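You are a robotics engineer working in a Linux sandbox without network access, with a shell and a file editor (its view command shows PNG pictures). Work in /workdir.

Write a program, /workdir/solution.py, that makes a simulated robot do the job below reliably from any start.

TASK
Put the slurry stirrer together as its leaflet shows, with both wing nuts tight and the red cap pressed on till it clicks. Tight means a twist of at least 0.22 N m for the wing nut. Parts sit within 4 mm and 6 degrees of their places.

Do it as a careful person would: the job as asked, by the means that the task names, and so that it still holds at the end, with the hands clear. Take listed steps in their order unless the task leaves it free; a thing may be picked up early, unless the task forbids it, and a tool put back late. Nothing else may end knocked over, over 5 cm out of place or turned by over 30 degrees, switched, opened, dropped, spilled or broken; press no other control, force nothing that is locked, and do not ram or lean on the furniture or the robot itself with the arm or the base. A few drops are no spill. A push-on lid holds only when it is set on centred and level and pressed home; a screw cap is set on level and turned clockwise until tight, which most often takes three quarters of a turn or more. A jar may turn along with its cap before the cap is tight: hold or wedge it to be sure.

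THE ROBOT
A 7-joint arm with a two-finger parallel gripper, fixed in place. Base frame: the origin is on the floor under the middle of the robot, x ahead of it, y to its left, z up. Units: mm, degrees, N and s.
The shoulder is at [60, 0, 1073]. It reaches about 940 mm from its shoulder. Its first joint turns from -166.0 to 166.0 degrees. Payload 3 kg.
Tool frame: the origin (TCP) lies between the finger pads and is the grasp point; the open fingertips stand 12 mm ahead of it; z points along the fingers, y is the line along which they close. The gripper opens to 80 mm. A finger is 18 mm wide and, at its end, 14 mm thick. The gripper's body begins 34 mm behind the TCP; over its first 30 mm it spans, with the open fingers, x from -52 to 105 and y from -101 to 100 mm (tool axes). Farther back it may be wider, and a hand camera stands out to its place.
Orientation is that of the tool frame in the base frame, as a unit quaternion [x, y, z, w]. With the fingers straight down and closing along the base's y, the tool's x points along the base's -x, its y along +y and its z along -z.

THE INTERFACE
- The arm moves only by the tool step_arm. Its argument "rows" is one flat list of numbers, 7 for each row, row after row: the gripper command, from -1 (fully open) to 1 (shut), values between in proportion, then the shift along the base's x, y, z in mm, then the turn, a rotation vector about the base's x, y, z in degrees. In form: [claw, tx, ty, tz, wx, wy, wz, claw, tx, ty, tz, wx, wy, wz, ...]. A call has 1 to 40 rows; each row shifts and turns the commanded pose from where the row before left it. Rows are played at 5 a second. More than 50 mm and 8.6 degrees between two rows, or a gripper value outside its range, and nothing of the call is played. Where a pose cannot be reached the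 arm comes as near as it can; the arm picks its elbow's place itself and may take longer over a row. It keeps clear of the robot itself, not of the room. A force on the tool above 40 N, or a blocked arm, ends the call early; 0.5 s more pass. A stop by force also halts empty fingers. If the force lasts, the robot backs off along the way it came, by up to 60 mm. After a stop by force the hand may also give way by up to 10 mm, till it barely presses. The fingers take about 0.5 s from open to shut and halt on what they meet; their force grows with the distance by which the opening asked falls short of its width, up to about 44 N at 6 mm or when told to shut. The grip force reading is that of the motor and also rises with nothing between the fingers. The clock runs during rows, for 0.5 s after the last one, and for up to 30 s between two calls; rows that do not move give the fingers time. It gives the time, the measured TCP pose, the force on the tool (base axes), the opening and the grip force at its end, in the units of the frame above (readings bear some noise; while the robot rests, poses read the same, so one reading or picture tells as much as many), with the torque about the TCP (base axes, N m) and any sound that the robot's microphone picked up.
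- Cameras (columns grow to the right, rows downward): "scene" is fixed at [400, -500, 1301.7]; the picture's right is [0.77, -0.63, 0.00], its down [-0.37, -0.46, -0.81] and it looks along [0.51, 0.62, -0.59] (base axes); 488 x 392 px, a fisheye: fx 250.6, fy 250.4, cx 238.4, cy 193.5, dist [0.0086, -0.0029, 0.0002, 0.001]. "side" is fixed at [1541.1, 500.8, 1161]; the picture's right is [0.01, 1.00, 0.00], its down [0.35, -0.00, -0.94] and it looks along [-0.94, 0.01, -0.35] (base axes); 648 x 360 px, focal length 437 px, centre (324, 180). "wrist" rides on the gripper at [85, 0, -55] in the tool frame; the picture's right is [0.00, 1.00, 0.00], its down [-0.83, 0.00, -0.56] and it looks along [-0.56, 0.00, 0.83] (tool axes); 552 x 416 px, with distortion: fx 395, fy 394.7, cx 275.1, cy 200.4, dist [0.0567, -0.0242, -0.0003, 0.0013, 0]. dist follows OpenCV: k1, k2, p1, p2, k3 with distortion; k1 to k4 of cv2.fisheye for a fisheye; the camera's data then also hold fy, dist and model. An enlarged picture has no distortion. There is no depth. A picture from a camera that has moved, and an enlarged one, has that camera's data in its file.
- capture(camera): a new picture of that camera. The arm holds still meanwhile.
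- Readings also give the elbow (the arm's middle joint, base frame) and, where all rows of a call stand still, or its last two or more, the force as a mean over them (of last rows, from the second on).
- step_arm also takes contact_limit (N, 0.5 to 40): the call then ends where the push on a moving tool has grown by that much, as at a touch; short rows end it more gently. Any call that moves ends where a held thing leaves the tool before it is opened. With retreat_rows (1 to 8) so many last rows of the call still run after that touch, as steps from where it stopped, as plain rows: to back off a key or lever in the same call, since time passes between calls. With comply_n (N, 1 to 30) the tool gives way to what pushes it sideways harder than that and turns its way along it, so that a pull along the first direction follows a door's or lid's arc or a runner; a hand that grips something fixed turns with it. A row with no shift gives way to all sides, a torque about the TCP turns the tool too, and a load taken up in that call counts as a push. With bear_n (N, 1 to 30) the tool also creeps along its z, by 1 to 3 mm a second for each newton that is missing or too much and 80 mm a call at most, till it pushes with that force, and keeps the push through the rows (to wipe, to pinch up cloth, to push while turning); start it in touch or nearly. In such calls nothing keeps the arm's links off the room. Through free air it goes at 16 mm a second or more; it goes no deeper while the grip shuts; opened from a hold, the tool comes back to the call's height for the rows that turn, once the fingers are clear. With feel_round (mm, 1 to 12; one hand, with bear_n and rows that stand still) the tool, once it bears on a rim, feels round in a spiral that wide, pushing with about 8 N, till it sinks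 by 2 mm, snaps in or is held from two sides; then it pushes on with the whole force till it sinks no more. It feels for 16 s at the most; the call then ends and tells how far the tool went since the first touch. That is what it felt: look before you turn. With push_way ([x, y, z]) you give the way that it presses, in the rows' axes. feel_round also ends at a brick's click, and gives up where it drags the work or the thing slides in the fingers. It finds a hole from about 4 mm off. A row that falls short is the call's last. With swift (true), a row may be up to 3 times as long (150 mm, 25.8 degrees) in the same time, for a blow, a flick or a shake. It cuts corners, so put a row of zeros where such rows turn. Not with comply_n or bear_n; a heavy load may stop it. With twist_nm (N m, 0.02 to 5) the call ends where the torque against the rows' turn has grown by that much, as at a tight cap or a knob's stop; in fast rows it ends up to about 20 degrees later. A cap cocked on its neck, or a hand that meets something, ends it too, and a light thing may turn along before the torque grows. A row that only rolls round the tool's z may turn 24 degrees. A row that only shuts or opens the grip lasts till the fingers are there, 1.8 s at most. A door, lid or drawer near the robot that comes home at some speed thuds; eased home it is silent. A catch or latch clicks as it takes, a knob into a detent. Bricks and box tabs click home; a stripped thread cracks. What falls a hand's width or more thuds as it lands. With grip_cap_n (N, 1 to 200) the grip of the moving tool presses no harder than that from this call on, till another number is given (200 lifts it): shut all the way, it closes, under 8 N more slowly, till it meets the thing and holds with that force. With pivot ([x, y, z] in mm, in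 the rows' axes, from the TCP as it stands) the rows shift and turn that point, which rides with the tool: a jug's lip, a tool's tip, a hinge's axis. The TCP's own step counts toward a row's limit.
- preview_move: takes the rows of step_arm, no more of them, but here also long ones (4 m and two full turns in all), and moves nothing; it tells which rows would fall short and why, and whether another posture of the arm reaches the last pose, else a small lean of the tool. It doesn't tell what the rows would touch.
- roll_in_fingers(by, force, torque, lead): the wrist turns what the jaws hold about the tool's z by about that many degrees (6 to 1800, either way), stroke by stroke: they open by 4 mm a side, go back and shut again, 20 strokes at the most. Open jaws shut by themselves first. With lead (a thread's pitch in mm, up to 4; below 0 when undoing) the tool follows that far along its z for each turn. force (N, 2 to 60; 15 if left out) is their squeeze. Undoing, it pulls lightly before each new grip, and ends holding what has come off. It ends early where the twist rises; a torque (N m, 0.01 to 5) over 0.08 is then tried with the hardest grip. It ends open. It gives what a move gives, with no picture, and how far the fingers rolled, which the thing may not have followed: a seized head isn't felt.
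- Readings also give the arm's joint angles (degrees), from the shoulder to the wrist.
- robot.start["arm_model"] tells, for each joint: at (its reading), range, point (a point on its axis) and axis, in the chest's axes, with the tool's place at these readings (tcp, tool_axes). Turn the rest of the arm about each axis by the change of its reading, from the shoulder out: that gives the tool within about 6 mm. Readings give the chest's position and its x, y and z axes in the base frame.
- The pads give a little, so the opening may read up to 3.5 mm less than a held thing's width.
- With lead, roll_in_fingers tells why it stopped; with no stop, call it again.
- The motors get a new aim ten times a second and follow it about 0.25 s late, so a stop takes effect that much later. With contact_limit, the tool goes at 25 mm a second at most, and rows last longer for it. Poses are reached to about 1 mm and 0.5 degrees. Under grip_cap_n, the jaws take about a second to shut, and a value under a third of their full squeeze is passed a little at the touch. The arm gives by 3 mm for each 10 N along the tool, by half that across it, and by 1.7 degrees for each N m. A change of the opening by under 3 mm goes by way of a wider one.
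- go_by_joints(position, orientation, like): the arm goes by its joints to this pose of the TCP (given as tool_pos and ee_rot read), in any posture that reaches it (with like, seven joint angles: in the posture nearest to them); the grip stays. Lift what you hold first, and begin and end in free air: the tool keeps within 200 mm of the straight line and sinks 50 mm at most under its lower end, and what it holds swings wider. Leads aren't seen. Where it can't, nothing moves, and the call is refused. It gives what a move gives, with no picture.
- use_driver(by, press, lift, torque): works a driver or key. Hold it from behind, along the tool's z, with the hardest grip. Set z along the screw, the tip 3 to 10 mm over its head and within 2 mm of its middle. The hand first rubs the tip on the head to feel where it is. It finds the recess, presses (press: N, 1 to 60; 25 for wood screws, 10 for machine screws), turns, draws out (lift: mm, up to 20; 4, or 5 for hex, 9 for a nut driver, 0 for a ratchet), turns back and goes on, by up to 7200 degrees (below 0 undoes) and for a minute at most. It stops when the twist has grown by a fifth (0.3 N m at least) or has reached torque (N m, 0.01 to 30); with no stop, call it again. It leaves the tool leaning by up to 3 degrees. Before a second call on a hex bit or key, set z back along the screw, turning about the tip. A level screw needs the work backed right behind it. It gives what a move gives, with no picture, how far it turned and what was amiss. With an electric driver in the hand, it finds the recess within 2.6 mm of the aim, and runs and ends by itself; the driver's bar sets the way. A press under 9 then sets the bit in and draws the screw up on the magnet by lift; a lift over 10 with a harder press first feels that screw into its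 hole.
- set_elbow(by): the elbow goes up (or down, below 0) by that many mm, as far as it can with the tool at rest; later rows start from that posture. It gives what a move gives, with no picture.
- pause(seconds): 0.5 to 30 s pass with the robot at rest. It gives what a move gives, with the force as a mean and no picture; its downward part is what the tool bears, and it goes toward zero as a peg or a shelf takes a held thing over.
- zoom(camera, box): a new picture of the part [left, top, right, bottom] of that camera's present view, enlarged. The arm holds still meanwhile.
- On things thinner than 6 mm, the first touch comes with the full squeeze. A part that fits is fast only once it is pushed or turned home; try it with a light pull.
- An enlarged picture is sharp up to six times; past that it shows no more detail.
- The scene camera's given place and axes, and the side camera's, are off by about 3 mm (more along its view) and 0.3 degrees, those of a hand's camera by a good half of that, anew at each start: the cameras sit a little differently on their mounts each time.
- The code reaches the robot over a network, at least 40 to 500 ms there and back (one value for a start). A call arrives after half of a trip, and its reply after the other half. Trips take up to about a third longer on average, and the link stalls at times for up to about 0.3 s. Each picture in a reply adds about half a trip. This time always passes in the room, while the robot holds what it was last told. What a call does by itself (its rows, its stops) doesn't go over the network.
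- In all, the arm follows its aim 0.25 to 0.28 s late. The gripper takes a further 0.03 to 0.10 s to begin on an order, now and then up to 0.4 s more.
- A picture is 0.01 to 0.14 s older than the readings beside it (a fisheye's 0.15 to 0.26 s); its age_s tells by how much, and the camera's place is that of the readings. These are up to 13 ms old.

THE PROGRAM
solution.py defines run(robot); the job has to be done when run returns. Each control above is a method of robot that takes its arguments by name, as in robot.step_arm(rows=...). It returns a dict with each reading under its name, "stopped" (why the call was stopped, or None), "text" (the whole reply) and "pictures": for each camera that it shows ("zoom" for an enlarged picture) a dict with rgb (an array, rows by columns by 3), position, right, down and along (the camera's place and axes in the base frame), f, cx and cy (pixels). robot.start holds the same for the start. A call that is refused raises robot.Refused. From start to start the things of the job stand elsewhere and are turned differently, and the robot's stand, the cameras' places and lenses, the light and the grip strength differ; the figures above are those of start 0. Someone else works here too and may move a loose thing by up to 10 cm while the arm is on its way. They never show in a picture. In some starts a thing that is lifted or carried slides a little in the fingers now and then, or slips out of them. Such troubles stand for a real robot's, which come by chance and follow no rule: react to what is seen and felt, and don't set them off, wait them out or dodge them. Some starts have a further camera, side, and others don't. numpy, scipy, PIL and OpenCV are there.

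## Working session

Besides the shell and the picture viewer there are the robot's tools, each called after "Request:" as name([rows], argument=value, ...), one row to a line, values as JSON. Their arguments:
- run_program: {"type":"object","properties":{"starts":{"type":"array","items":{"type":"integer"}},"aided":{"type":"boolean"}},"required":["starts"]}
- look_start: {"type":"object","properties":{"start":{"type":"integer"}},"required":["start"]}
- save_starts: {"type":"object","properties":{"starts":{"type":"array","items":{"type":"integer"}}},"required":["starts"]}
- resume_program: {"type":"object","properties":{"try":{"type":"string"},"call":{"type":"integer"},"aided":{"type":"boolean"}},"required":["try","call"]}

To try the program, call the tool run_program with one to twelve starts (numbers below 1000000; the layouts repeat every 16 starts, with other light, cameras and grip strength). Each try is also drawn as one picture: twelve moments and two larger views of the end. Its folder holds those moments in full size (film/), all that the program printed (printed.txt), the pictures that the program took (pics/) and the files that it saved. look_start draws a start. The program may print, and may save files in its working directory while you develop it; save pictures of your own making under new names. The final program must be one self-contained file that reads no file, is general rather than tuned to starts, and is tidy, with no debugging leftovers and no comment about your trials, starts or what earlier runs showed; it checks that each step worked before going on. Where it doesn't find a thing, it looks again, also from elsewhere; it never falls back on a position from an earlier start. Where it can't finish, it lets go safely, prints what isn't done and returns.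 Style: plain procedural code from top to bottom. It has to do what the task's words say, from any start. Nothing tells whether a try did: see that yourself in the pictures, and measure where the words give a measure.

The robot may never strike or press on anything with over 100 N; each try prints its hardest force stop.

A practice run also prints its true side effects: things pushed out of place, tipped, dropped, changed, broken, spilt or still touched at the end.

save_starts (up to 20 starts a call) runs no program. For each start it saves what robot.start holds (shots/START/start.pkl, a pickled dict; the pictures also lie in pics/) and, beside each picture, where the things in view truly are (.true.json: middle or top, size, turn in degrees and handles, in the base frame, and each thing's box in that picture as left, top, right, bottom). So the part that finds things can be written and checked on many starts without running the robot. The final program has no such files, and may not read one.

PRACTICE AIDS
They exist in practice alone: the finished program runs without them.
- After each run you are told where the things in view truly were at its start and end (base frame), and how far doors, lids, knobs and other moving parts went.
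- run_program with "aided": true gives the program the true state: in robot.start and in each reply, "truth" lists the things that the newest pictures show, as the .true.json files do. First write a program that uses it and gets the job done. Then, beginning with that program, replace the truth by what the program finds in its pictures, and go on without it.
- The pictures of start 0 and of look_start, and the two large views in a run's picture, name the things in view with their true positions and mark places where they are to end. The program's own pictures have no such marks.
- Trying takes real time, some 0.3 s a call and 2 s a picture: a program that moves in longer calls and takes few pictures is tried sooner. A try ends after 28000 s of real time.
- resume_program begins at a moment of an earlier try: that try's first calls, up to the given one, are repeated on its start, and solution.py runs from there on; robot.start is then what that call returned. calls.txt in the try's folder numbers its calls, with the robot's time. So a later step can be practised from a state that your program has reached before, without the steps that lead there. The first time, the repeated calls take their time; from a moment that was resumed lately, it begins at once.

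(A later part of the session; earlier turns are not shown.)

```bash
cd /workdir; cat dev/p7_job.py
```

```text
# ---------------------------------------------------------------- taking, carrying and putting on

PITCH, TIGHT, BAR_TOP = 1.25, 0.33, 111.0
NOISE = np.array([0.6, 0.6, 0.6, 0.06, 0.06, 0.06])
SEARCH = [np.zeros(3)] + [apply(turn(z=a), [r, 0, 0]) for r in (1.6, 3.2) for a in (0, 180, 60, 240, 120, 300)]


def measure(name, start, views, spread, axes):
    """Fits a part near a pose. The bar's long edges fit anywhere along it, so its holes and ends have to fit too."""
    pose, score = refine(KIT[name]['model'], start, views, spread, [name], axes)
    if name == 'bar':
        score = min(score, 1.5 * refine(BAR_MARKS, pose, views, [0.3] * 6, [name], first_reach=4)[1])
    return pose, score


def track(name, starts, views, spread, axes=np.eye(4), slid=()):
    """Finds a part near the first of some poses; if it isn't clearly there, then near the others too.

    The poses in slid are only tried where the picture makes them likely.
    """
    first = measure(name, starts[0], views, spread, axes)
    if first[1] > 0.52:
        return first
    others = starts[1:] + slide_to_match(name, KIT[name]['model'], [*starts, *slid], views[0])[:4]
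    best = max((measure(name, start, views, spread, axes) for start in others), default=first, key=lambda item: item[1])
    return best if best[1] > first[1] + 0.04 else first


def check_grip():
    """Measures how the held part sits in the fingers; tells how far its axis has moved there."""
    name, grip = STATE['held'], STATE['grip']
    view = look(apply(STATE['tool'] @ grip, KIT[name]['model']['points']), 6)
    slips = [shift(z=down) for down in (0, 5, 10, 16, 22, 28)]
    slips += [shift(z=5) @ turn(*change) @ shift(z=-5) for sign in (1, -1) for change in sign * np.array(
        [(0, a, 0) for a in (4, 8, 12, 18, 25)] + [(12, 0, 0), (0, 0, 12)])]
    pose, score = track(name, [view['tool'] @ slip @ grip for slip in slips], [view], (3, 2, 3, 3, 8, 5), view['tool'])
    print(name, 'in hand', difference(inv(view['tool']) @ pose, grip), 'score', score)  # DEV
    if score < 0.25:
        raise Trouble('it does not sit in the fingers as it should')
    STATE['grip'] = inv(view['tool']) @ pose
    return np.linalg.norm(apply(STATE['grip'] - grip, [0 * UP, 50 * UP]), axis=1).max()


def last_look(name):
    """Measures a part once more before it is grasped."""
    pose = STATE['poses'][name]
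    seen, score = track(name, [pose], [look(apply(pose, KIT[name]['model']['points']))], (5, 5, 1, 2, 2, 5))
    print(name, 'before the grasp', difference(seen, pose), 'score', score)  # DEV
    moved = np.abs(difference(seen, pose)).max()
    if moved > 8 or score < 0.3 + 0.02 * max(moved - 2, 0):
        raise Trouble('it is no longer where it was')
    STATE['poses'][name] = seen


def reach_for(name, grip, width):
    """Brings the open jaws round a part, after a last look from just above, or from aside if it is hidden there."""
    pose = STATE['poses'][name]
    middle, above = apply(pose, KIT[name]['model']['points'].mean(0)), shift(z=55) @ pose @ inv(grip)
    aside = screened(middle, above @ MOUNT, relief(STATE['clutter'])) and go_and_face(middle, 220)
    if aside:
        last_look(name)
    STATE['failed'].append(pose @ inv(grip))
    jaws(width + SPARE)
    travel(above)
    if not aside:
        last_look(name)
    tool = turn(z=difference(STATE['poses'][name], pose)[5]) @ above
    tool[:3, 3] = apply(STATE['poses'][name], inv(grip)[:3, 3])
    settle(shift(z=55) @ tool, 0.8)
    if np.abs(difference(shift(z=55) @ tool, STATE['tool'])).max() > 3:
        print('   off by', difference(shift(z=55) @ tool, STATE['tool']), STATE['reply']['joint angles'])  # DEV
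        raise Trouble('the arm does not reach it this way')
    lower_to(tool, 5, 8)
    print(name, 'reached, off by', difference(STATE['tool'], tool), STATE['reply']['ft_force'])  # DEV


def lift():
    """Lifts the held part; a small one is carried on, as low as it can be, to an open spot of the board."""
    maps, start, options = obstacles(), shift(z=30) @ STATE['tool'], []
    for spot, room in free_spots(maps) if radius_of(KIT[STATE['held']]['model']) < 60 else []:
        there = turn(z=wrap(bearing(spot - SHOULDER) - bearing(start[:3, 3] - SHOULDER))) @ start
        there[:2, 3] = spot[:2]
        if strain(there) < max(0.7, strain(start)):
            ends = crossing([there], maps)
            way, aside = np.linalg.norm((there - start)[:2, 3]), abs(apply(inv(STATE['poses']['stand']), spot)[1])
            options.append((ends[0][2, 3] + 0.1 * way + 0.4 * aside - 1.5 * room, ends))
    move(*min(options, key=lambda option: option[0], default=(0, [start]))[1])


def drag_clear(name):
    """Pushes or drags a part out of a tight place with the shut fingers."""
    tool, stroke = choose_drag(name)
    jaws()
    travel(shift(z=30) @ tool)
    settle(shift(z=30) @ tool, 0.8)
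    feel_to(tool, 5)
    print(name, 'drag', apply(inv(STATE['poses']['stand']), STATE['tool'][:3, 3]).round(), attitude(tool).round(), (stroke @ STATE['poses']['stand'][:3, :3]).round(), STATE['reply']['ft_force'])  # DEV
    feel_to(shift(*stroke) @ STATE['tool'], 12)
    print(name, 'dragged', apply(inv(STATE['poses']['stand']), STATE['tool'][:3, 3]).round(), STATE['reply']['ft_force'])  # DEV
    move(shift(z=60) @ STATE['tool'])


def take(name):
    """Picks a part up, closing on it gently at first."""
    hold = choose_hold(name)
    if hold is None:
        drag_clear(name)
        raise Trouble('it lay too tight to be grasped, and was dragged aside')
    grip, width = hold
    reach_for(name, grip, width)
    tips = apply(STATE['tool'], fingers(round(width))['points'])
    lowest = apply(STATE['poses'][name], KIT[name]['model']['points'])[:, 2].min()
    if tips[:, 2].min() < lowest + 2.2 and not STATE['reply']['stopped']:
        feel_to(shift(z=-4) @ STATE['tool'], 2)
    reading = jaws(squeeze=14)
    print(name, 'grasp width', reading, 'of', width, 'force', STATE['reply']['gripper_force'], STATE['reply']['ft_force'])  # DEV
    if reading > width - 5:
        reading = jaws()
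    if not EMPTY < reading < width + 4:
        raise Trouble('the fingers did not close on it')
    STATE['failed'].pop()
    grip = inv(STATE['tool']) @ STATE['poses'].pop(name)
    if abs(grip[1, 2]) < 0.5:
        grip = shift(z=5) @ swing(grip[:3, 2], grip[:3, 2] * [1, 0, 1]) @ shift(z=-5) @ grip
    STATE.update(held=name, grip=grip)
    if reading < width - 5:
        raise Trouble('it turned as the fingers closed')
    lift()
    print(name, 'lifted', STATE['reply']['grip_width'], STATE['reply']['gripper_force'], 'to', apply(inv(STATE['poses']['stand']), STATE['tool'][:3, 3]).round())  # DEV
    if not screened(STATE['tool'][:3, 3], STATE['tool'] @ MOUNT, relief(STATE['clutter'])):
        check_grip()


def let_go():
    """Opens the jaws a little and lifts the hand clear."""
    name, STATE['held'] = STATE['held'], None
    if name:
        STATE['poses'][name] = STATE['tool'] @ STATE['grip']
    jaws(STATE['reply']['grip_width'] + SPARE)
    move(shift(z=60) @ STATE['tool'])


def set_down():
    """Stands the held part on a free, flat spot where nothing has barred the way, or else back where it was taken."""
    name, grip, maps = STATE['held'], STATE['grip'], obstacles()
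    spots = [spot for spot in free_spots(maps) if all(np.linalg.norm(spot[0] - old) > 60 for old in STATE['barred'])]
    goal = best_rest(name, grip, STATE['reply']['grip_width'], maps, spots)[1]
    print(name, 'to be set down; planned', goal is not None)  # DEV
    goal = STATE['taken'] if goal is None else goal
    if angle(goal[:3, 2], UP) > 20:
        STATE['tried'].append(goal[2, :3])
    STATE['barred'].append(np.r_[goal[:2, 3], STATE['floor']])
    travel(shift(z=30) @ goal @ inv(grip))
    STATE['barred'].pop()
    feel_to(shift(z=-20) @ goal @ inv(grip), 3)
    print(name, 'set down; up', goal[2, :3], 'lowest', apply(STATE['tool'] @ grip, KIT[name]['model']['points'])[:, 2].min() - STATE['floor'])  # DEV
    let_go()


def approach(name, goal):
    """Turns the held part like its goal and carries it round the stirrer, low, to the side from which it goes in."""
    stand = STATE['poses']['stand']
    start, end = (apply(inv(stand), pose[:3, 3]) for pose in (STATE['tool'], goal))
    first = wrap(bearing(start) + 90)
    last = KIT[name].get('entry', first)
    arc = np.linspace((np.linalg.norm(start[:2]), first), (140, last), 1 + int(np.ceil(abs(last - first) / 30)))
    places = [apply(turn(z=heading), [0, -radius, start[2]]) for radius, heading in arc]
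    route = [pose for pose in (shift(*stand[:3, :3] @ (place - end)) @ goal for place in places) if strain(pose) < 0.7]
    if route and np.linalg.norm((start - end)[:2]) > 60:
        move(*crossing(route, obstacles()))


def aim(name):
    """Hovers over a part's seat and measures the grip and, if it is in sight, the seat.

    The bar would hide its studs, and hovers beside them. Gives the hand's pose for the seated part.
    """
    under, tip, depth, _ = KIT[name]['seat']
    model, base = KIT[under]['model'], STATE['poses'][under]
    aside = -50 * base[:3, 1] * (name == 'bar')
    for _ in range(3):
        cost, heading = best_seat(name, STATE['grip'], STATE['reply']['grip_width'], obstacles())
        if cost == np.inf:
            break
        hover = shift(*aside + (depth + 25) * UP) @ seat_of(name, heading) @ inv(STATE['grip'])
        approach(name, hover)
        travel(hover)
        if check_grip() > 3:
            continue
        view = look(apply(base, model['points'] if name in ORDER[:3] else [tip, np.subtract(tip, 25 * UP)]), 15)
        count = len(visible_edges(model, inv(camera_of(view)) @ base, view, 5, screens_of(view, [under]))[0])  # DEV
        if len(visible_edges(model, inv(camera_of(view)) @ base, view, 5, screens_of(view, [under]))[0]) > 70:
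            seen, score = refine(model, base, [view], (2, 2, 0.3, 0.1, 0.1, 1), [under], first_reach=40)
            print(name, 'base', under, difference(seat_of(name, heading, seen), seat_of(name, heading)), count, 'score', score)  # DEV
            if score < 0.2:
                raise Trouble(f'the {under} is no longer where it was')
            base = seen
        return seat_of(name, heading, base) @ inv(STATE['grip'])
    raise Trouble('it has shifted in the fingers')


def start_thread():
    """Turns the held nut half round on its stud; tells whether the thread then holds against a light pull."""
    pivot = (STATE['tool'] @ STATE['grip'] - STATE['tool'])[:3, 3].tolist()
    play([[0, 0, -1.5, 0, 0, 0]])
    print('thread push', STATE['reply']['ft_force'])  # DEV
    play([[0, 0, -PITCH / 48, 0, 0, -7.5]] * 24, pivot=pivot, twist_nm=0.25)
    print('thread turned', STATE['reply']['ft_force'], STATE['reply']['ft_torque'])  # DEV
    play([[0, 0, 2, 0, 0, 0]] * 2)
    pull = -note(STATE['robot'].pause(seconds=1))['mean force'][2]
    print('thread pull', -pull)  # DEV
    play([[0, 0, -2.5, 0, 0, 0]])
    return pull > 1.5


def feel_in(name, tool):
    """Lowers the hand to a pose, feeling for the way in where the held part catches; tells whether it got there."""
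    depth = KIT[name]['seat'][2]
    settle(shift(z=depth + 6) @ tool, 0.3)
    for offset in SEARCH:
        goal = shift(*offset) @ tool
        if offset.any():
            move(shift(z=STATE['tool'][2, 3] + 3 - goal[2, 3]) @ goal)
        short = feel_to(shift(z=-7) @ goal) - 7
        print(name, 'insert', offset[:2], 'short', short, 'off', difference(STATE['tool'], tool), STATE['reply']['ft_force'])  # DEV
        if not STATE['reply']['stopped'] or short < -4:
            break
        if short < (5 if depth > 20 else 3):
            return True
    return False


def load_after(step):
    """Makes a step; gives the force and the torque on the hand once it rests."""
    reply = play([step, STILL, STILL, STILL])
    if reply['stopped']:
        raise Trouble('a move was cut short: ' + reply['stopped'])
    return np.r_[reply['mean force'], reply['ft_torque']]


def ease_in(tool):
    """Presses the held bar down its studs by small steps, giving way to what pushes it aside or turns it.

    Tells whether the hand got to its pose with neither end of the bar caught.
    """
    settle(shift(z=48) @ tool, 0.8)
    if feel_to(shift(z=26) @ tool, 4) > 4:
        return False
    settle(shift(z=25) @ tool, 0.3)
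    free, load = load_after(STILL), np.zeros(6)
    for _ in range(24):
        short, tipped = STATE['tool'][2, 3] - tool[2, 3], abs(load[3:] @ tool[:3, 1]) > 0.12
        print('bar ease', round(short, 1), difference(STATE['tool'], tool)[[0, 1, 5]], load)  # DEV
        if short < -2 or (short < 4 and load[2] > 1.5) or (short < 13 and tipped):
            return short < 4
        load = load_after([*0.25 * load[:2], (-1.5 if short > 17 else -3) * (load[2] < 6), 0, 0, 2.5 * load[5]]) - free
        load -= np.clip(load, -NOISE, NOISE)
    return False


def centre(name):
    """Brings a part that has gone on to the middle of its play; the crank, and the paddle with it, in line too."""
    stand, pose = STATE['poses']['stand'], STATE['tool'] @ STATE['grip']
    step = np.r_[(apply(stand, PLACES[name]) - seat_of(name)[:3, 3])[:2], np.zeros(4)]
    if name == 'crank':
        step[5] = -bearing((inv(stand) @ pose)[:3, 0])
        STATE['seats']['paddle'] = STATE['seats']['paddle'] @ turn(z=step[5])
    count = 1 + int(abs(step[5]) / 5)
    play([step / count] * count, pivot=(pose - STATE['tool'])[:3, 3].tolist())


def insert(name):
    """Puts the held part on its seat; a nut is started on its thread."""
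    for _ in range(3):
        tool = aim(name)
        if ease_in(tool) if name == 'bar' else feel_in(name, tool):
            centre(name)
            if 'nut' not in name or start_thread():
                return
        rise = KIT[name]['seat'][2] + 20 + tool[2, 3] - STATE['tool'][2, 3]
        if feel_to(shift(z=rise) @ STATE['tool'], 12) < -5:
            break
    raise Trouble('it does not go on')


def tighten():
    """Turns the held nut on by small steps; tells whether it came to resist steadily with more than is asked for."""
    torques = []
    while len(torques) < 28 and roll(STATE['tool']) > -140 and sum(torques[-4:]) < 4 * TIGHT:
        torques.append(play([[0, 0, 0, 0, 0, -3], STILL, STILL])['ft_torque'][2])
    print('   tighten', np.array(torques), STATE['reply']['grip_width'], STATE['reply']['ft_force'])  # DEV
    return sum(torques[-4:]) >= 4 * TIGHT


def run_down(name):
    """Screws a started nut down by half turns until it is tight, holding its hub so that the pads drive its wings."""
    nut = STATE['poses'][name]
    nut = STATE['poses'][name] = shift(*nut[:3, 3]) @ turn(z=bearing(nut[:3, 0]))
    over = STATE['floor'] + BAR_TOP + 17 - nut[2, 3]
    grips = [inv(turn(z=heading) @ shift(z=over) @ DOWN) for heading in (0, 180)]
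    reach_for(name, min(grips, key=lambda grip: abs(roll(nut @ inv(grip)) - 50)), 42)
    for _ in range(18):
        if not 14 < jaws() < 22:
            raise Trouble('the fingers lost the nut')
        rows = int(np.ceil((roll(STATE['tool']) + 90) / 22.5))
        stopped = play([[0, 0, 0, 0, 0, -(roll(STATE['tool']) + 90) / rows]] * rows, twist_nm=0.13)['stopped']
        print('stroke w', STATE['reply']['grip_width'], apply(inv(STATE['poses']['stand']), STATE['tool'][:3, 3]), STATE['reply']['ft_force'], STATE['reply']['ft_torque'])  # DEV
        if stopped and tighten():
            STATE['poses'][name] = STATE['tool'] @ shift(z=17) @ DOWN @ turn(z=35)
            return
        jaws(42 + SPARE)
        if roll(STATE['tool']) < -30:
            play([[0, 0, 0, 0, 0, 22.5]] * 8)
    raise Trouble('it does not get tight')


def clicked():
    return 'snap' in STATE['heard'] or 'click' in STATE['heard']


def press_cap():
    """Presses the held cap down until it has clicked."""
    pushed = 0
    while not clicked():
        if pushed > 20 or STATE['reply']['ft_force'][2] > 28:
            play([[0, 0, pushed, 0, 0, 0]])
            raise Trouble('it did not click')
        pushed += 1.5
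        play([[0, 0, -1.5, 0, 0, 0], STILL])
    play([[0, 0, -2, 0, 0, 0], STILL])
    print('cap pressed', pushed, STATE['reply']['ft_force'])  # DEV
    play([[0, 0, pushed + 2, 0, 0, 0]])


# ---------------------------------------------------------------- checking, and the job as a whole

PLACES = {'bowl': (0, 0, 11.8), 'paddle': (0, 0, 15.5), 'bar': (0, 0, POST_TOP), 'first nut': (-POST_X, 0, BAR_TOP),
          'second nut': (POST_X, 0, BAR_TOP), 'crank': (0, 0, 113.5), 'cap': (0, 0, 129.5)}


def in_place(name, higher=0):
    """Whether a part sits where the leaflet has it, or up to so much higher."""
    if name not in STATE['poses']:
        return False
    pose = inv(STATE['poses']['stand']) @ STATE['poses'][name]
    offset = pose[:3, 3] - PLACES[name]
    return np.linalg.norm(offset - np.clip(offset[2], 0, higher) * UP) < 3.5 and angle(pose[:3, 2], UP) < 5.5


def inspect(name):
    """Looks over the stirrer from two sides and measures its parts anew, the named one too if it is on its seat."""
    stand, views, near = STATE['poses']['stand'], [], []
    pose = STATE['poses'].setdefault(name, seat_of(name))
    for side in (1, -1):
        other = camera_of(views[0])[:3, 2] if views else None
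        if go_and_face(apply(stand, 70 * UP), 320, stand[:3, :3] @ [0.35 * side, 0.6, -1], other=other):
            views.append(look(apply(stand, STAND['points']), 20))
            near.append(look(apply(pose, KIT[name]['model']['points']), 15))
    seen, score = refine(STAND, stand, views, (5, 5, 0.1, 0.01, 0.01, 3), ['stand'])
    print('stand', difference(seen, stand), 'score', score)  # DEV
    if score < 0.3:
        del STATE['poses'][name]
        find_stand()
        raise Trouble('the stand has moved')
    put_stand(seen)
    for part in STATE['seats']:
        found, score = refine(KIT[part]['model'], STATE['poses'][part], views, (2, 2, 0.5, 1, 1, 3), [part])
        print('   ', part, difference(found, STATE['poses'][part]), 'score', score)  # DEV
        if score > 0.3:
            STATE['poses'][part], STATE['seats'][part] = found, inv(seen) @ found
    rises = (0, 3.5, 7) if 'nut' in name else (0,)
    starts = [pose] + [shift(*apply(seen, PLACES[name] + rise * UP) - pose[:3, 3]) @ pose for rise in rises]
    turned = [start @ turn(z=heading) for start in starts for heading in range(10, 360, 10)]
    pose, score = track(name, starts, near, (3, 3, 3, 4, 4, 6), slid=turned)
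    print(name, 'inspected at', apply(inv(seen), pose[:3, 3]), 'tilt', angle(pose[:3, 2], UP), 'yaw', bearing((inv(seen) @ pose)[:3, 0]), 'score', score)  # DEV
    STATE['poses'][name] = pose
    if score < 0.36:
        del STATE['poses'][name]


def look_for(name):
    """Finds a missing part: one that goes on over the bar may be perched there askew; else it is somewhere about."""
    over_seat = seat_of(name) @ shift(*KIT[name]['model']['points'].mean(0)[:2])
    if name in ORDER[:3] or not find(name, [np.r_[over_seat[:2, 3], STATE['floor'] + BAR_TOP + 15]], 0.45):
        survey([name])
    if name not in STATE['poses']:
        raise Trouble('it is nowhere to be seen')


def put_on(name):
    """Does the next thing that a part needs; tells whether it is then in its place, and fast if it has to be."""
    if name not in STATE['poses']:
        look_for(name)
    if 'nut' in name and in_place(name, 9):
        run_down(name)
        let_go()
        inspect(name)
        return in_place(name) and STATE['poses'][name][2, 3] < STATE['floor'] + BAR_TOP + 2
    if in_place(name) and (name != 'cap' or clicked()):
        return True
    STATE['heard'] = ''
    take(name)
    if best_seat(name, STATE['grip'], STATE['reply']['grip_width'], obstacles())[0] == np.inf:
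        set_down()
        middle = apply(STATE['poses'].pop(name), KIT[name]['model']['points']).mean(0)
        find(name, [np.r_[middle[:2], STATE['floor'] + 10]])
        return False
    insert(name)
    if name == 'cap':
        press_cap()
    let_go()
    inspect(name)
    return 'nut' not in name and in_place(name)


def free_hand():
    """Sets down what the hand holds, unless that is stuck fast, and lifts the hand clear."""
    if STATE['held'] and feel_to(shift(z=45) @ STATE['tool'], 6) > -5:
        set_down()
    else:
        let_go()


def persist(step, what):
    """Repeats a step until it tells that it worked; the step learns whether the last try ended in trouble."""
    troubles, troubled = [], False
    for _ in range(24):
        try:
            if step(troubled):
                return
            troubled = False
        except (Trouble, STATE['robot'].Refused) as trouble:
            print(f'The {what}: {trouble}.')
            troubles, troubled = [*troubles, str(trouble)], True
            if troubles[-6:] == [str(trouble)] * 6:
                break
    raise Trouble(f'the {what} could not be dealt with')


def get_ready(_):
    find_stand()
    calibrate()
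    survey(ORDER)
    return True


def fit_part(name, troubled):
    if troubled:
        free_hand()
        STATE['poses'].pop(name, None)
        inspect(name)
    if not put_on(name):
        return False
    seat = inv(STATE['poses']['stand']) @ STATE['poses'][name]
    yaw = bearing(seat[:3, 0])
    STATE['seats'][name] = seat @ turn(z={'bowl': -yaw, 'paddle': wrap(yaw, 90) - yaw}.get(name, 0))
    put_stand(STATE['poses']['stand'])
    STATE.update(failed=[], tried=[], barred=[])
    print('DONE', name)  # DEV
    return True


def run(robot):
    STATE.update(robot=robot, mount=MOUNT, bias=np.zeros(6), gains=NEUTRAL, claw=-1.0, held=None, poses={}, seats={},
                 clutter=np.zeros((0, 3)), floor=TABLE_GUESS, board=np.zeros((CELLS, CELLS)), failed=[], tried=[],
                 barred=[], heard='', overrun=0)
    note(robot.start)
    try:
        persist(get_ready, 'stand')
        for name in ORDER:
            persist(functools.partial(fit_part, name), name)
    except Trouble as trouble:
        print(f'Stopping: {trouble}.')
        for release in (free_hand, let_go):
            with contextlib.suppress(Trouble, robot.Refused):
                release()
    missing = [name for name in ORDER if name not in STATE['seats'] or not in_place(name)]
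    print('Not done: ' + ', '.join(missing) if missing else 'The stirrer is put together.')
```

```bash
cd /workdir; cat dev/p3_fit.py; cat dev/ed.py; cat dev/mkfinal.py
```

```text
# ---------------------------------------------------------------- fitting shapes to the edges in pictures


def make_view(picture, tool, width):
    """A picture made ready for fitting; tool is the pose of the hand that took it, and width its opening."""
    rgb = cv2.GaussianBlur(picture['rgb'].astype(np.float32), (0, 0), 0.9)
    tone = np.log(rgb + 0.25 * rgb.mean() + 3)
    slopes = [cv2.Sobel(tone, cv2.CV_32F, *order, scale=0.125) for order in ((1, 0), (0, 1))]
    return {'rgb': rgb, 'slopes': slopes, 'tool': tool, 'jaws': width, 'f': picture['f'],
            'centre': np.array([picture['cx'], picture['cy']]) - 0.5, 'size': np.array(rgb.shape[1::-1])}


def camera_of(view):
    return view['tool'] @ STATE['mount']


def pixels(view, points):
    """Where points given in the camera's frame show in the picture."""
    return view['centre'] + view['f'] * points[..., :2] / np.maximum(points[..., 2:], 5.0)


def sample(image, places):
    places = places.astype(np.float32)
    return cv2.remap(image, places[..., 0], places[..., 1], cv2.INTER_LINEAR, borderMode=cv2.BORDER_REPLICATE)


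def hidden(points, eye, model):
    """Which of the points a shape hides from the eye (all in the shape's frame)."""
    corners, normals = model['faces'][:, :4] - eye, model['faces'][:, 4]
    depth = (corners[:, 0] * normals).sum(1)
    corners, normals, depth = corners[depth < 0], normals[depth < 0], depth[depth < 0]
    rays = points - eye
    behind = rays @ normals.T < depth - 0.15
    for k in range(4):
        behind &= rays @ np.cross(corners[:, k], corners[:, (k + 1) % 4]).T <= 1e-6
    return behind.any(1)


def visible_edges(model, pose, view, spacing, screens=()):
    """Points along the edges that the view shows of a shape, and the edges' normals in the picture.

    pose is the shape's frame as the camera has it; screens are (shape, pose) that may stand in the way.
    """
    eye = inv(pose)[:3, 3]
    edges = model['edges']
    facing = np.einsum('nij,nj->ni', edges[:, 2:], eye - edges[:, 0]) > 0
    edges = edges[(facing[:, 0] != facing[:, 1]) | (model['crease'] & facing[:, 0])]
    ends = pixels(view, apply(pose, edges[:, :2]))
    course = ends[:, 1] - ends[:, 0]
    length = np.minimum(np.linalg.norm(course, axis=1), 3000) + 1e-9
    total = np.cumsum(length)
    marks = np.arange(spacing / 2, total[-1], spacing)
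    which = np.searchsorted(total, marks)
    share = ((total[which] - marks) / length[which])[:, None]
    points = edges[which, 0] * share + edges[which, 1] * (1 - share)
    normals = unit(course[which])[:, ::-1] * [1, -1]
    seen = apply(pose, points)
    places = pixels(view, seen)
    keep = (seen[:, 2] > 20) & (places > 4).all(1) & (places < view['size'] - 5).all(1)
    for shape, frame in [(model, pose), *screens]:
        back = inv(frame)
        keep[keep] = ~hidden(apply(back, seen[keep]), back[:3, 3], shape)
    return points[keep], normals[keep]


def edge_strength(view, places, normals):
    """From 0 to 1: how clear an edge with the given normal the picture has at each place."""
    dx, dy = (sample(slope, places) for slope in view['slopes'])
    nx, ny = normals[:, 0, None, None], normals[:, 1, None, None]
    across, along = np.linalg.norm(dx * nx + dy * ny, axis=-1), np.linalg.norm(dy * nx - dx * ny, axis=-1)
    excess = np.maximum(across - 1.5 * along, 0)
    return excess / (excess + 0.035)


def nearest_edges(view, places, normals, reach):
    """For each place, the offset along its normal to the likeliest edge in the picture, and that edge's strength."""
    steps = np.arange(-np.ceil(reach) - 1, np.ceil(reach) + 2)
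    strength = edge_strength(view, places[:, None] + steps[None, :, None] * normals[:, None], normals)
    before, here, after = strength[:, :-2], strength[:, 1:-1], strength[:, 2:]
    merit = np.where((here >= before) & (here > after), here, 0) * np.exp(-(steps[1:-1] / reach) ** 2)
    best = (np.arange(len(places)), merit.argmax(1))
    fine = 0.5 * (after[best] - before[best]) / np.maximum(2 * here[best] - before[best] - after[best], 1e-6)
    return steps[1:-1][best[1]] + np.clip(fine, -0.5, 0.5), np.where(merit[best] > 0, here[best], 0)


def fit(model, views, placed, spread, reaches, screens, values=None):
    """Adjusts parameters so that a shape's edges fall on those in the views.

    placed(parameters, view) gives the shape's frame as that view's camera has it, and spread tells how far each
    parameter may be from zero. Gives the parameters and the share of the shape's edges that were found.
    """
    spread, score = np.array(spread, float), 0.0
    values = np.zeros(len(spread)) if values is None else values
    for reach in reaches:
        slopes, misses, weights = [], [], []
        for view in views:
            pose = placed(values, view)
            points, normals = visible_edges(model, pose, view, 5, screens(view))
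            if len(points) < 5:
                continue
            places = pixels(view, apply(pose, points))
            miss, weight = nearest_edges(view, places, normals, reach)
            moved = [pixels(view, apply(placed(values + step, view), points)) for step in 1e-3 * np.eye(len(spread))]
            slopes.append(((np.array(moved) - places) * normals).sum(-1).T * 1e3)
            misses.append(miss)
            weights.append(weight)
        if not slopes:
            return values, 0.0
        slopes, misses, weights = np.concatenate(slopes), np.concatenate(misses), np.concatenate(weights)
        change = np.zeros(len(spread))
        for tolerance in (0.6 * reach, 0.35 * reach, 0.25 * reach):
            trust = 0.2 * weights ** 2 / (1 + ((misses - slopes @ change) / tolerance) ** 2) / max(tolerance, 0.7) ** 2
            change = np.linalg.solve((slopes.T * trust) @ slopes + np.diag(spread ** -2),
                                     slopes.T @ (trust * misses) - values * spread ** -2)
        values = values + change
        score = float(np.mean(weights * np.exp(-((misses - slopes @ change) / 1.5) ** 2)))
    return values, score


def screens_of(view, but=()):
    """The shapes that may hide things in a view, with their frames as its camera has them."""
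    poses = dict(STATE['poses'])
    if STATE['held']:
        poses[STATE['held']] = view['tool'] @ STATE['grip']
    shapes = [(KIT[name]['model'], pose) for name, pose in poses.items() if name not in but]
    shapes.append((fingers(round(view['jaws'])), view['tool']))
    return [(shape, inv(camera_of(view)) @ pose) for shape, pose in shapes]


def refine(model, pose, views, spread, but, axes=np.eye(4), first_reach=20):
    """Fits a shape near a pose, shifting and turning it along the given axes; gives the pose and the fit's score."""
    middle = axes.copy()
    middle[:3, 3] = apply(pose, model['points'].mean(0))
    local = inv(middle) @ pose
    reaches = [reach for reach in (40, 28, 20, 14, 10, 7, 5, 4, 3, 2) if reach <= first_reach]
    values, score = fit(model, views, lambda six, view: inv(camera_of(view)) @ middle @ nudge(six) @ local,
                        spread, reaches, lambda view: screens_of(view, but))
    return middle @ nudge(values) @ local, score
def edit(f,*pairs):
    p='/workdir/dev/'+f; s=open(p).read()
    for a,b in pairs:
        if isinstance(a,tuple):
            i=s.index(a[0]); j=s.index(a[1],i) if a[1] else len(s); s=s[:i]+b+s[j:]
        else:
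            assert s.count(a)==1,(f,a,s.count(a)); s=s.replace(a,b)
    open(p,'w').write(s)
"""Builds the final solution.py (or the file given) and checks it for tidiness."""
import ast,sys,re,glob,builtins
text=''.join(open(f).read() for f in sorted(glob.glob('/workdir/dev/p[1-7]_*.py')))
text=''.join(l for l in text.splitlines(True) if not l.rstrip().endswith('# DEV'))
out=sys.argv[1] if len(sys.argv)>1 else '/workdir/solution.py'
open(out,'w').write(text); tree=ast.parse(text); print(out,len(text.splitlines()),'lines')
for i,l in enumerate(text.splitlines(),1):
    if len(l)>120 or l!=l.rstrip(): print('long',i,len(l),l.strip()[:60])
loads={n.id for n in ast.walk(tree) if isinstance(n,ast.Name) and isinstance(n.ctx,ast.Load)}
for node in tree.body:
    if isinstance(node,ast.FunctionDef):
        if node.name not in loads and node.name!='run': print('unused function',node.name)
        st={n.id for n in ast.walk(node) if isinstance(n,ast.Name) and isinstance(n.ctx,ast.Store)}|{a.arg for a in node.args.args}
        ld={n.id for n in ast.walk(node) if isinstance(n,ast.Name) and isinstance(n.ctx,ast.Load)}
        if st-ld-{'_'}: print('unused in',node.name,st-ld-{'_'})
        sh=st&{n.name for n in tree.body if isinstance(n,ast.FunctionDef)}
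        if sh: print('shadows in',node.name,sh)
    elif isinstance(node,ast.Assign):
        for n in ast.walk(node):
            if isinstance(n,ast.Name) and isinstance(n.ctx,ast.Store) and n.id not in loads: print('unused global',n.id)
for m in re.finditer(r'\n{4,}',text): print('blank lines at',text[:m.start()].count('\n'))
for m in re.finditer(r'[^\n]\n\n(# ---|def |class )',text): print('one blank line at',text[:m.start()].count('\n'),m[1])
exec(compile(text,out,'exec'),{})
```

```bash
cd /workdir; python3 dev/t_perch.py 2>&1 | tail -15; cat dev/off.py; sed -n 1,60p dev/p2*.py | head -120
```

```text
053_start404 211 5 score 0.13 mid [-103.    1.  129.] low 114 visible [1. 1.] share 0.49
053_start404 211 40 score 0.88 mid [-89.  -6.  94.] low 83 visible [0.   0.04] share 0.77
053_start404 223 5 score 0.80 mid [-88.  -6.  96.] low 84 visible [0.02 0.08] share 0.73
053_start404 223 40 score 0.80 mid [-90.  -6.  96.] low 85 visible [0.02 0.06] share 0.72
053_start404 237 5 score 0.83 mid [-89.  -7.  96.] low 86 visible [0.04 0.07] share 0.66
053_start404 237 40 score 0.86 mid [-90.  -7.  96.] low 85 visible [0.03 0.07] share 0.64
053_start406 213 5 none
053_start406 213 40 score 0.85 mid [-86.  -7.  90.] low 79 visible [0.  0.1] share 0.14
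053_start406 225 5 none
053_start406 225 40 score 0.81 mid [-86.  -6.  89.] low 78 visible [0.   0.32] share 0.26
053_start406 283 5 none
053_start406 283 40 score 0.13 mid [-69. -13. 129.] low 113 visible [1. 1.] share 0.43
"""Offline helpers: load(n) -> data with views."""
import pickle,sys,time,os
sys.path.insert(0,'/workdir')
for f in ('p1_geom','p2_kit','p3_fit','p4_arm','p5_find','p6_plan'):
    if os.path.exists(f'/workdir/dev/{f}.py'): exec(compile(open(f'/workdir/dev/{f}.py').read(),f,'exec'))
np.set_printoptions(suppress=True,precision=2,linewidth=200)
STATE.update(tried=[],overrun=0,mount=MOUNT,held=None,poses={},clutter=np.zeros((0,3)),bias=np.zeros(6))
def view_of(e):
    p=dict(e['pic']); p['rgb']=cv2.imdecode(e['png'],1)
    c=shift(*p['position']); c[:3,:3]=Rotation.from_matrix(np.c_[p['right'],p['down'],p['along']]).as_matrix()
    v=make_view(p,c@inv(MOUNT),e['jaws']); v['raw']=p['rgb']; v['tag']=e['tag']; return v
def load(n): return pickle.load(open(f'/workdir/data/{n}.pkl','rb'))
def sheet(ims,cols,out,scale=1):
    ims=[cv2.resize(np.ascontiguousarray(i).astype(np.uint8),None,fx=scale,fy=scale,interpolation=cv2.INTER_AREA) for i in ims]
    h=max(i.shape[0] for i in ims); w=max(i.shape[1] for i in ims); rows=-(-len(ims)//cols)
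    M=np.zeros((rows*h,cols*w,3),np.uint8)
    for k,i in enumerate(ims):
        if i.ndim==2: i=np.dstack([i]*3)
        M[k//cols*h:k//cols*h+i.shape[0],k%cols*w:k%cols*w+i.shape[1]]=i
    cv2.imwrite('/workdir/v/'+out,M[...,::-1])
def draw(v,model,pose,im=None,col=(0,255,255)):
    im=v['raw'].copy() if im is None else im
    P=inv(camera_of(v))@pose; pts,_=visible_edges(model,P,v,4)
    for u in pixels(v,apply(P,pts)): cv2.circle(im,(int(round(u[0])),int(round(u[1]))),1,col,-1)
    return im
def label(im,t): cv2.putText(im,t,(4,30),0,1.0,(255,255,0),2); return im
def restore(e):
    STATE.update({k:(dict(v) if isinstance(v,dict) else v) for k,v in e['state'].items()})
def run_data(r): return pickle.load(open(f'/workdir/runs/{r}/data.pkl','rb'))
def snap(d,n):
    import zlib
    STATE.update(pickle.loads(zlib.decompress(d['snap'][n]))); STATE['board']=np.float32(STATE['board'])
def clmap(out='cl.png'):
    S=STATE['poses']['stand']; C=apply(inv(S),STATE['clutter']); im=np.zeros((600,1200,3),np.uint8)
    B=apply(inv(S),middles(np.argwhere((STATE['board']>0)&(STATE['board']<3))))
    for q in B: cv2.circle(im,(int(500+q[0]),int(280-q[1])),0,(90,90,90),-1)
    for q in C[np.argsort(C[:,2])]:
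        cv2.circle(im,(int(500+q[0]),int(280-q[1])),1,tuple(int(c) for c in cv2.applyColorMap(np.uint8([[np.clip(q[2]*1.2,0,255)]]),cv2.COLORMAP_JET)[0,0]),-1)
    for k,p in STATE['poses'].items():
        for q in apply(inv(S)@p,KIT[k]['model']['points'][::7]): cv2.circle(im,(int(500+q[0]),int(280-q[1])),0,(255,255,255),-1)
    cv2.imwrite('/workdir/v/'+out,im)

# ---------------------------------------------------------------- the kit; each part's origin is under its axis

POST_X, PLATE_TOP, POST_TOP, STUD_TOP = 102.0, 10.1, 97.0, 120.0

STAND = build([block(-120, 120, -72, 72, 0, PLATE_TOP),
               lathe([(67.4, PLATE_TOP), (67.4, 16.7), (61, 16.7), (61, PLATE_TOP)], sides=48)]
              + [lathe([(9, PLATE_TOP), (9, POST_TOP), (3.9, POST_TOP), (3.9, 117), (3, STUD_TOP), (0, STUD_TOP)], x)
                 for x in (-POST_X, POST_X)])
BOWL = build([lathe([(0, 0), (56, 0), (77.3, 72.3), (74.7, 72.6), (53.5, 3.5), (0, 3.5)], sides=48),
              lathe([(3.8, 3.5), (3.8, 55), (1.6, 58), (0, 58)], sides=16)])
PADDLE = build([lathe([(0, 0), (9.5, 0), (9.5, 60), (6, 66), (6, 98.5), (0, 98.5)]),
                block(-3.8, 3.8, -3.8, 3.8, 98.5, 114.8), lathe([(3, 114.8), (3, 121), (1.8, 123), (0, 123)], sides=20)]
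               + [fin([(8, 0), (45.8, 0), (52.8, 28.2), (40, 36), (8, 36)], 3.9, a) for a in (0, 90, 180, 270)])
BAR = build([block(-120, 120, -19, 19, 0, 14)]
            + [lathe([(r, 14), (r - 1, 13)], x, 24) for x, r in ((-POST_X, 5), (0, 7.6), (POST_X, 5))])
ACROSS = np.ptp(BAR['edges'][:, :2, 0], axis=1) < 100
BAR_MARKS = dict(BAR, edges=BAR['edges'][ACROSS], crease=BAR['crease'][ACROSS])
NUT = build([lathe([(4.4, 0), (9, 0), (9, 13), (4.4, 13), (4.4, 0)])]
            + [fin([(7, 2.3), (16, 6), (21, 15.6), (21, 23), (17.2, 25.6), (11, 24.1), (7.4, 12)], 4.9, a)
               for a in (0, 180)])
CRANK = build([block(-10.9, 10.9, -10.9, 10.9, 0, 15.5), block(10.9, 64, -8, 8, 0, 5.6),
               lathe([(6.6, 5.6), (9.5, 33.3), (8.5, 42.6), (4.7, 46), (0, 46)], 55),
               apply(turn(z=45), lathe([(7, 15.5), (5.8, 14.5)], sides=4))])
HUB, KNOB = build(CRANK['solids'][:1]), build(CRANK['solids'][2:3])
CAP = build([lathe([(0, 9), (3.2, 9), (3.2, 0), (11, 0), (11, 15), (7, 18), (0, 18)])])

ANY = range(0, 360, 15)


def level(*headings):
    return [turn(z=heading)[:3, 0] for heading in headings]


# colour: hue and its leeway, least and most saturation; share: how much of the part has it, at the least
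# thinnest: the narrowest patch of that colour that counts
# heights: how far over the board it may lie
# entry: the side of the stand, counted from its front, from which it is brought in
# rests: which of the part's directions may point up as it lies about, and after how many degrees it looks the same
# holds: the middle of the contact, how far ahead of the TCP that is, the lines along which the jaws may close,
#        the width there, how far the jaws may be askew, and what speaks against this hold
# seat: the part it goes on, the tip that guides it (in that part's frame), how far its base ends below that tip,
#       and its headings there
KIT = {
    'stand': dict(model=STAND, colour=(150, 30, 0.3, 1), share=0.2, thinnest=8, rests=[(UP, 180)]),
    'bowl': dict(model=BOWL, colour=(241, 18, 0.45, 1), share=0.5, thinnest=9, entry=0,
                 rests=[(UP, 1), ((0.35, 0, 1), 360), ((0.8, 0, 1), 360), ((1, 0, 0.29), 360)],
                 holds=[((0, 0, 52), 0, level(*ANY[:12]), 7.6, 0, 0)],
                 seat=('stand', (0, 0, 16.7), 4.9, ANY)),
    'paddle': dict(model=PADDLE, colour=(328, 22, 0.4, 1), share=0.25, thinnest=2, entry=0,
                   rests=[(UP, 90), ((0.5, 0.5, 1), 360), ((1, 1, 0.5), 360), ((1, 1, -0.52), 360)],
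                   holds=[((0, 0, 91), 3, level(*ANY[:12]), 12, 0, 0), ((0, 0, 50), 0, level(*ANY[:12]), 19, 0, 20)],
                   seat=('bowl', (0, 0, 58), 54.5, (0, 90, 180, 270))),
    'bar': dict(model=BAR, colour=(23, 11, 0.3, 0.68), share=0.45, thinnest=9, heights=(0, 90), entry=0,
                rests=[(UP, 180), ((0, 0.35, 1), 360), ((0.4, 0, 1), 360), ((0, 1, 0), 180)],
                holds=[((x, 0, 7), 7, level(90), 38, 10, abs(x) / 4) for x in (0, -35, 35, -70, 70, -90, 90)]
                + [((x, 0, 7), 7, [UP], 14, 10, 40) for x in (-60, 60)],
                seat=('stand', (0, 0, 138.5), 41.5, (0, 180))),
    'first nut': dict(model=NUT, colour=(44, 22, 0.5, 1), share=0.15, thinnest=2, entry=-90,
                      rests=[(UP, 180), ((0.3, 1, 0), 360), ((-0.3, 1, 0), 360), ((0, 0.9, -0.5), 360), (-UP, 180)],
```

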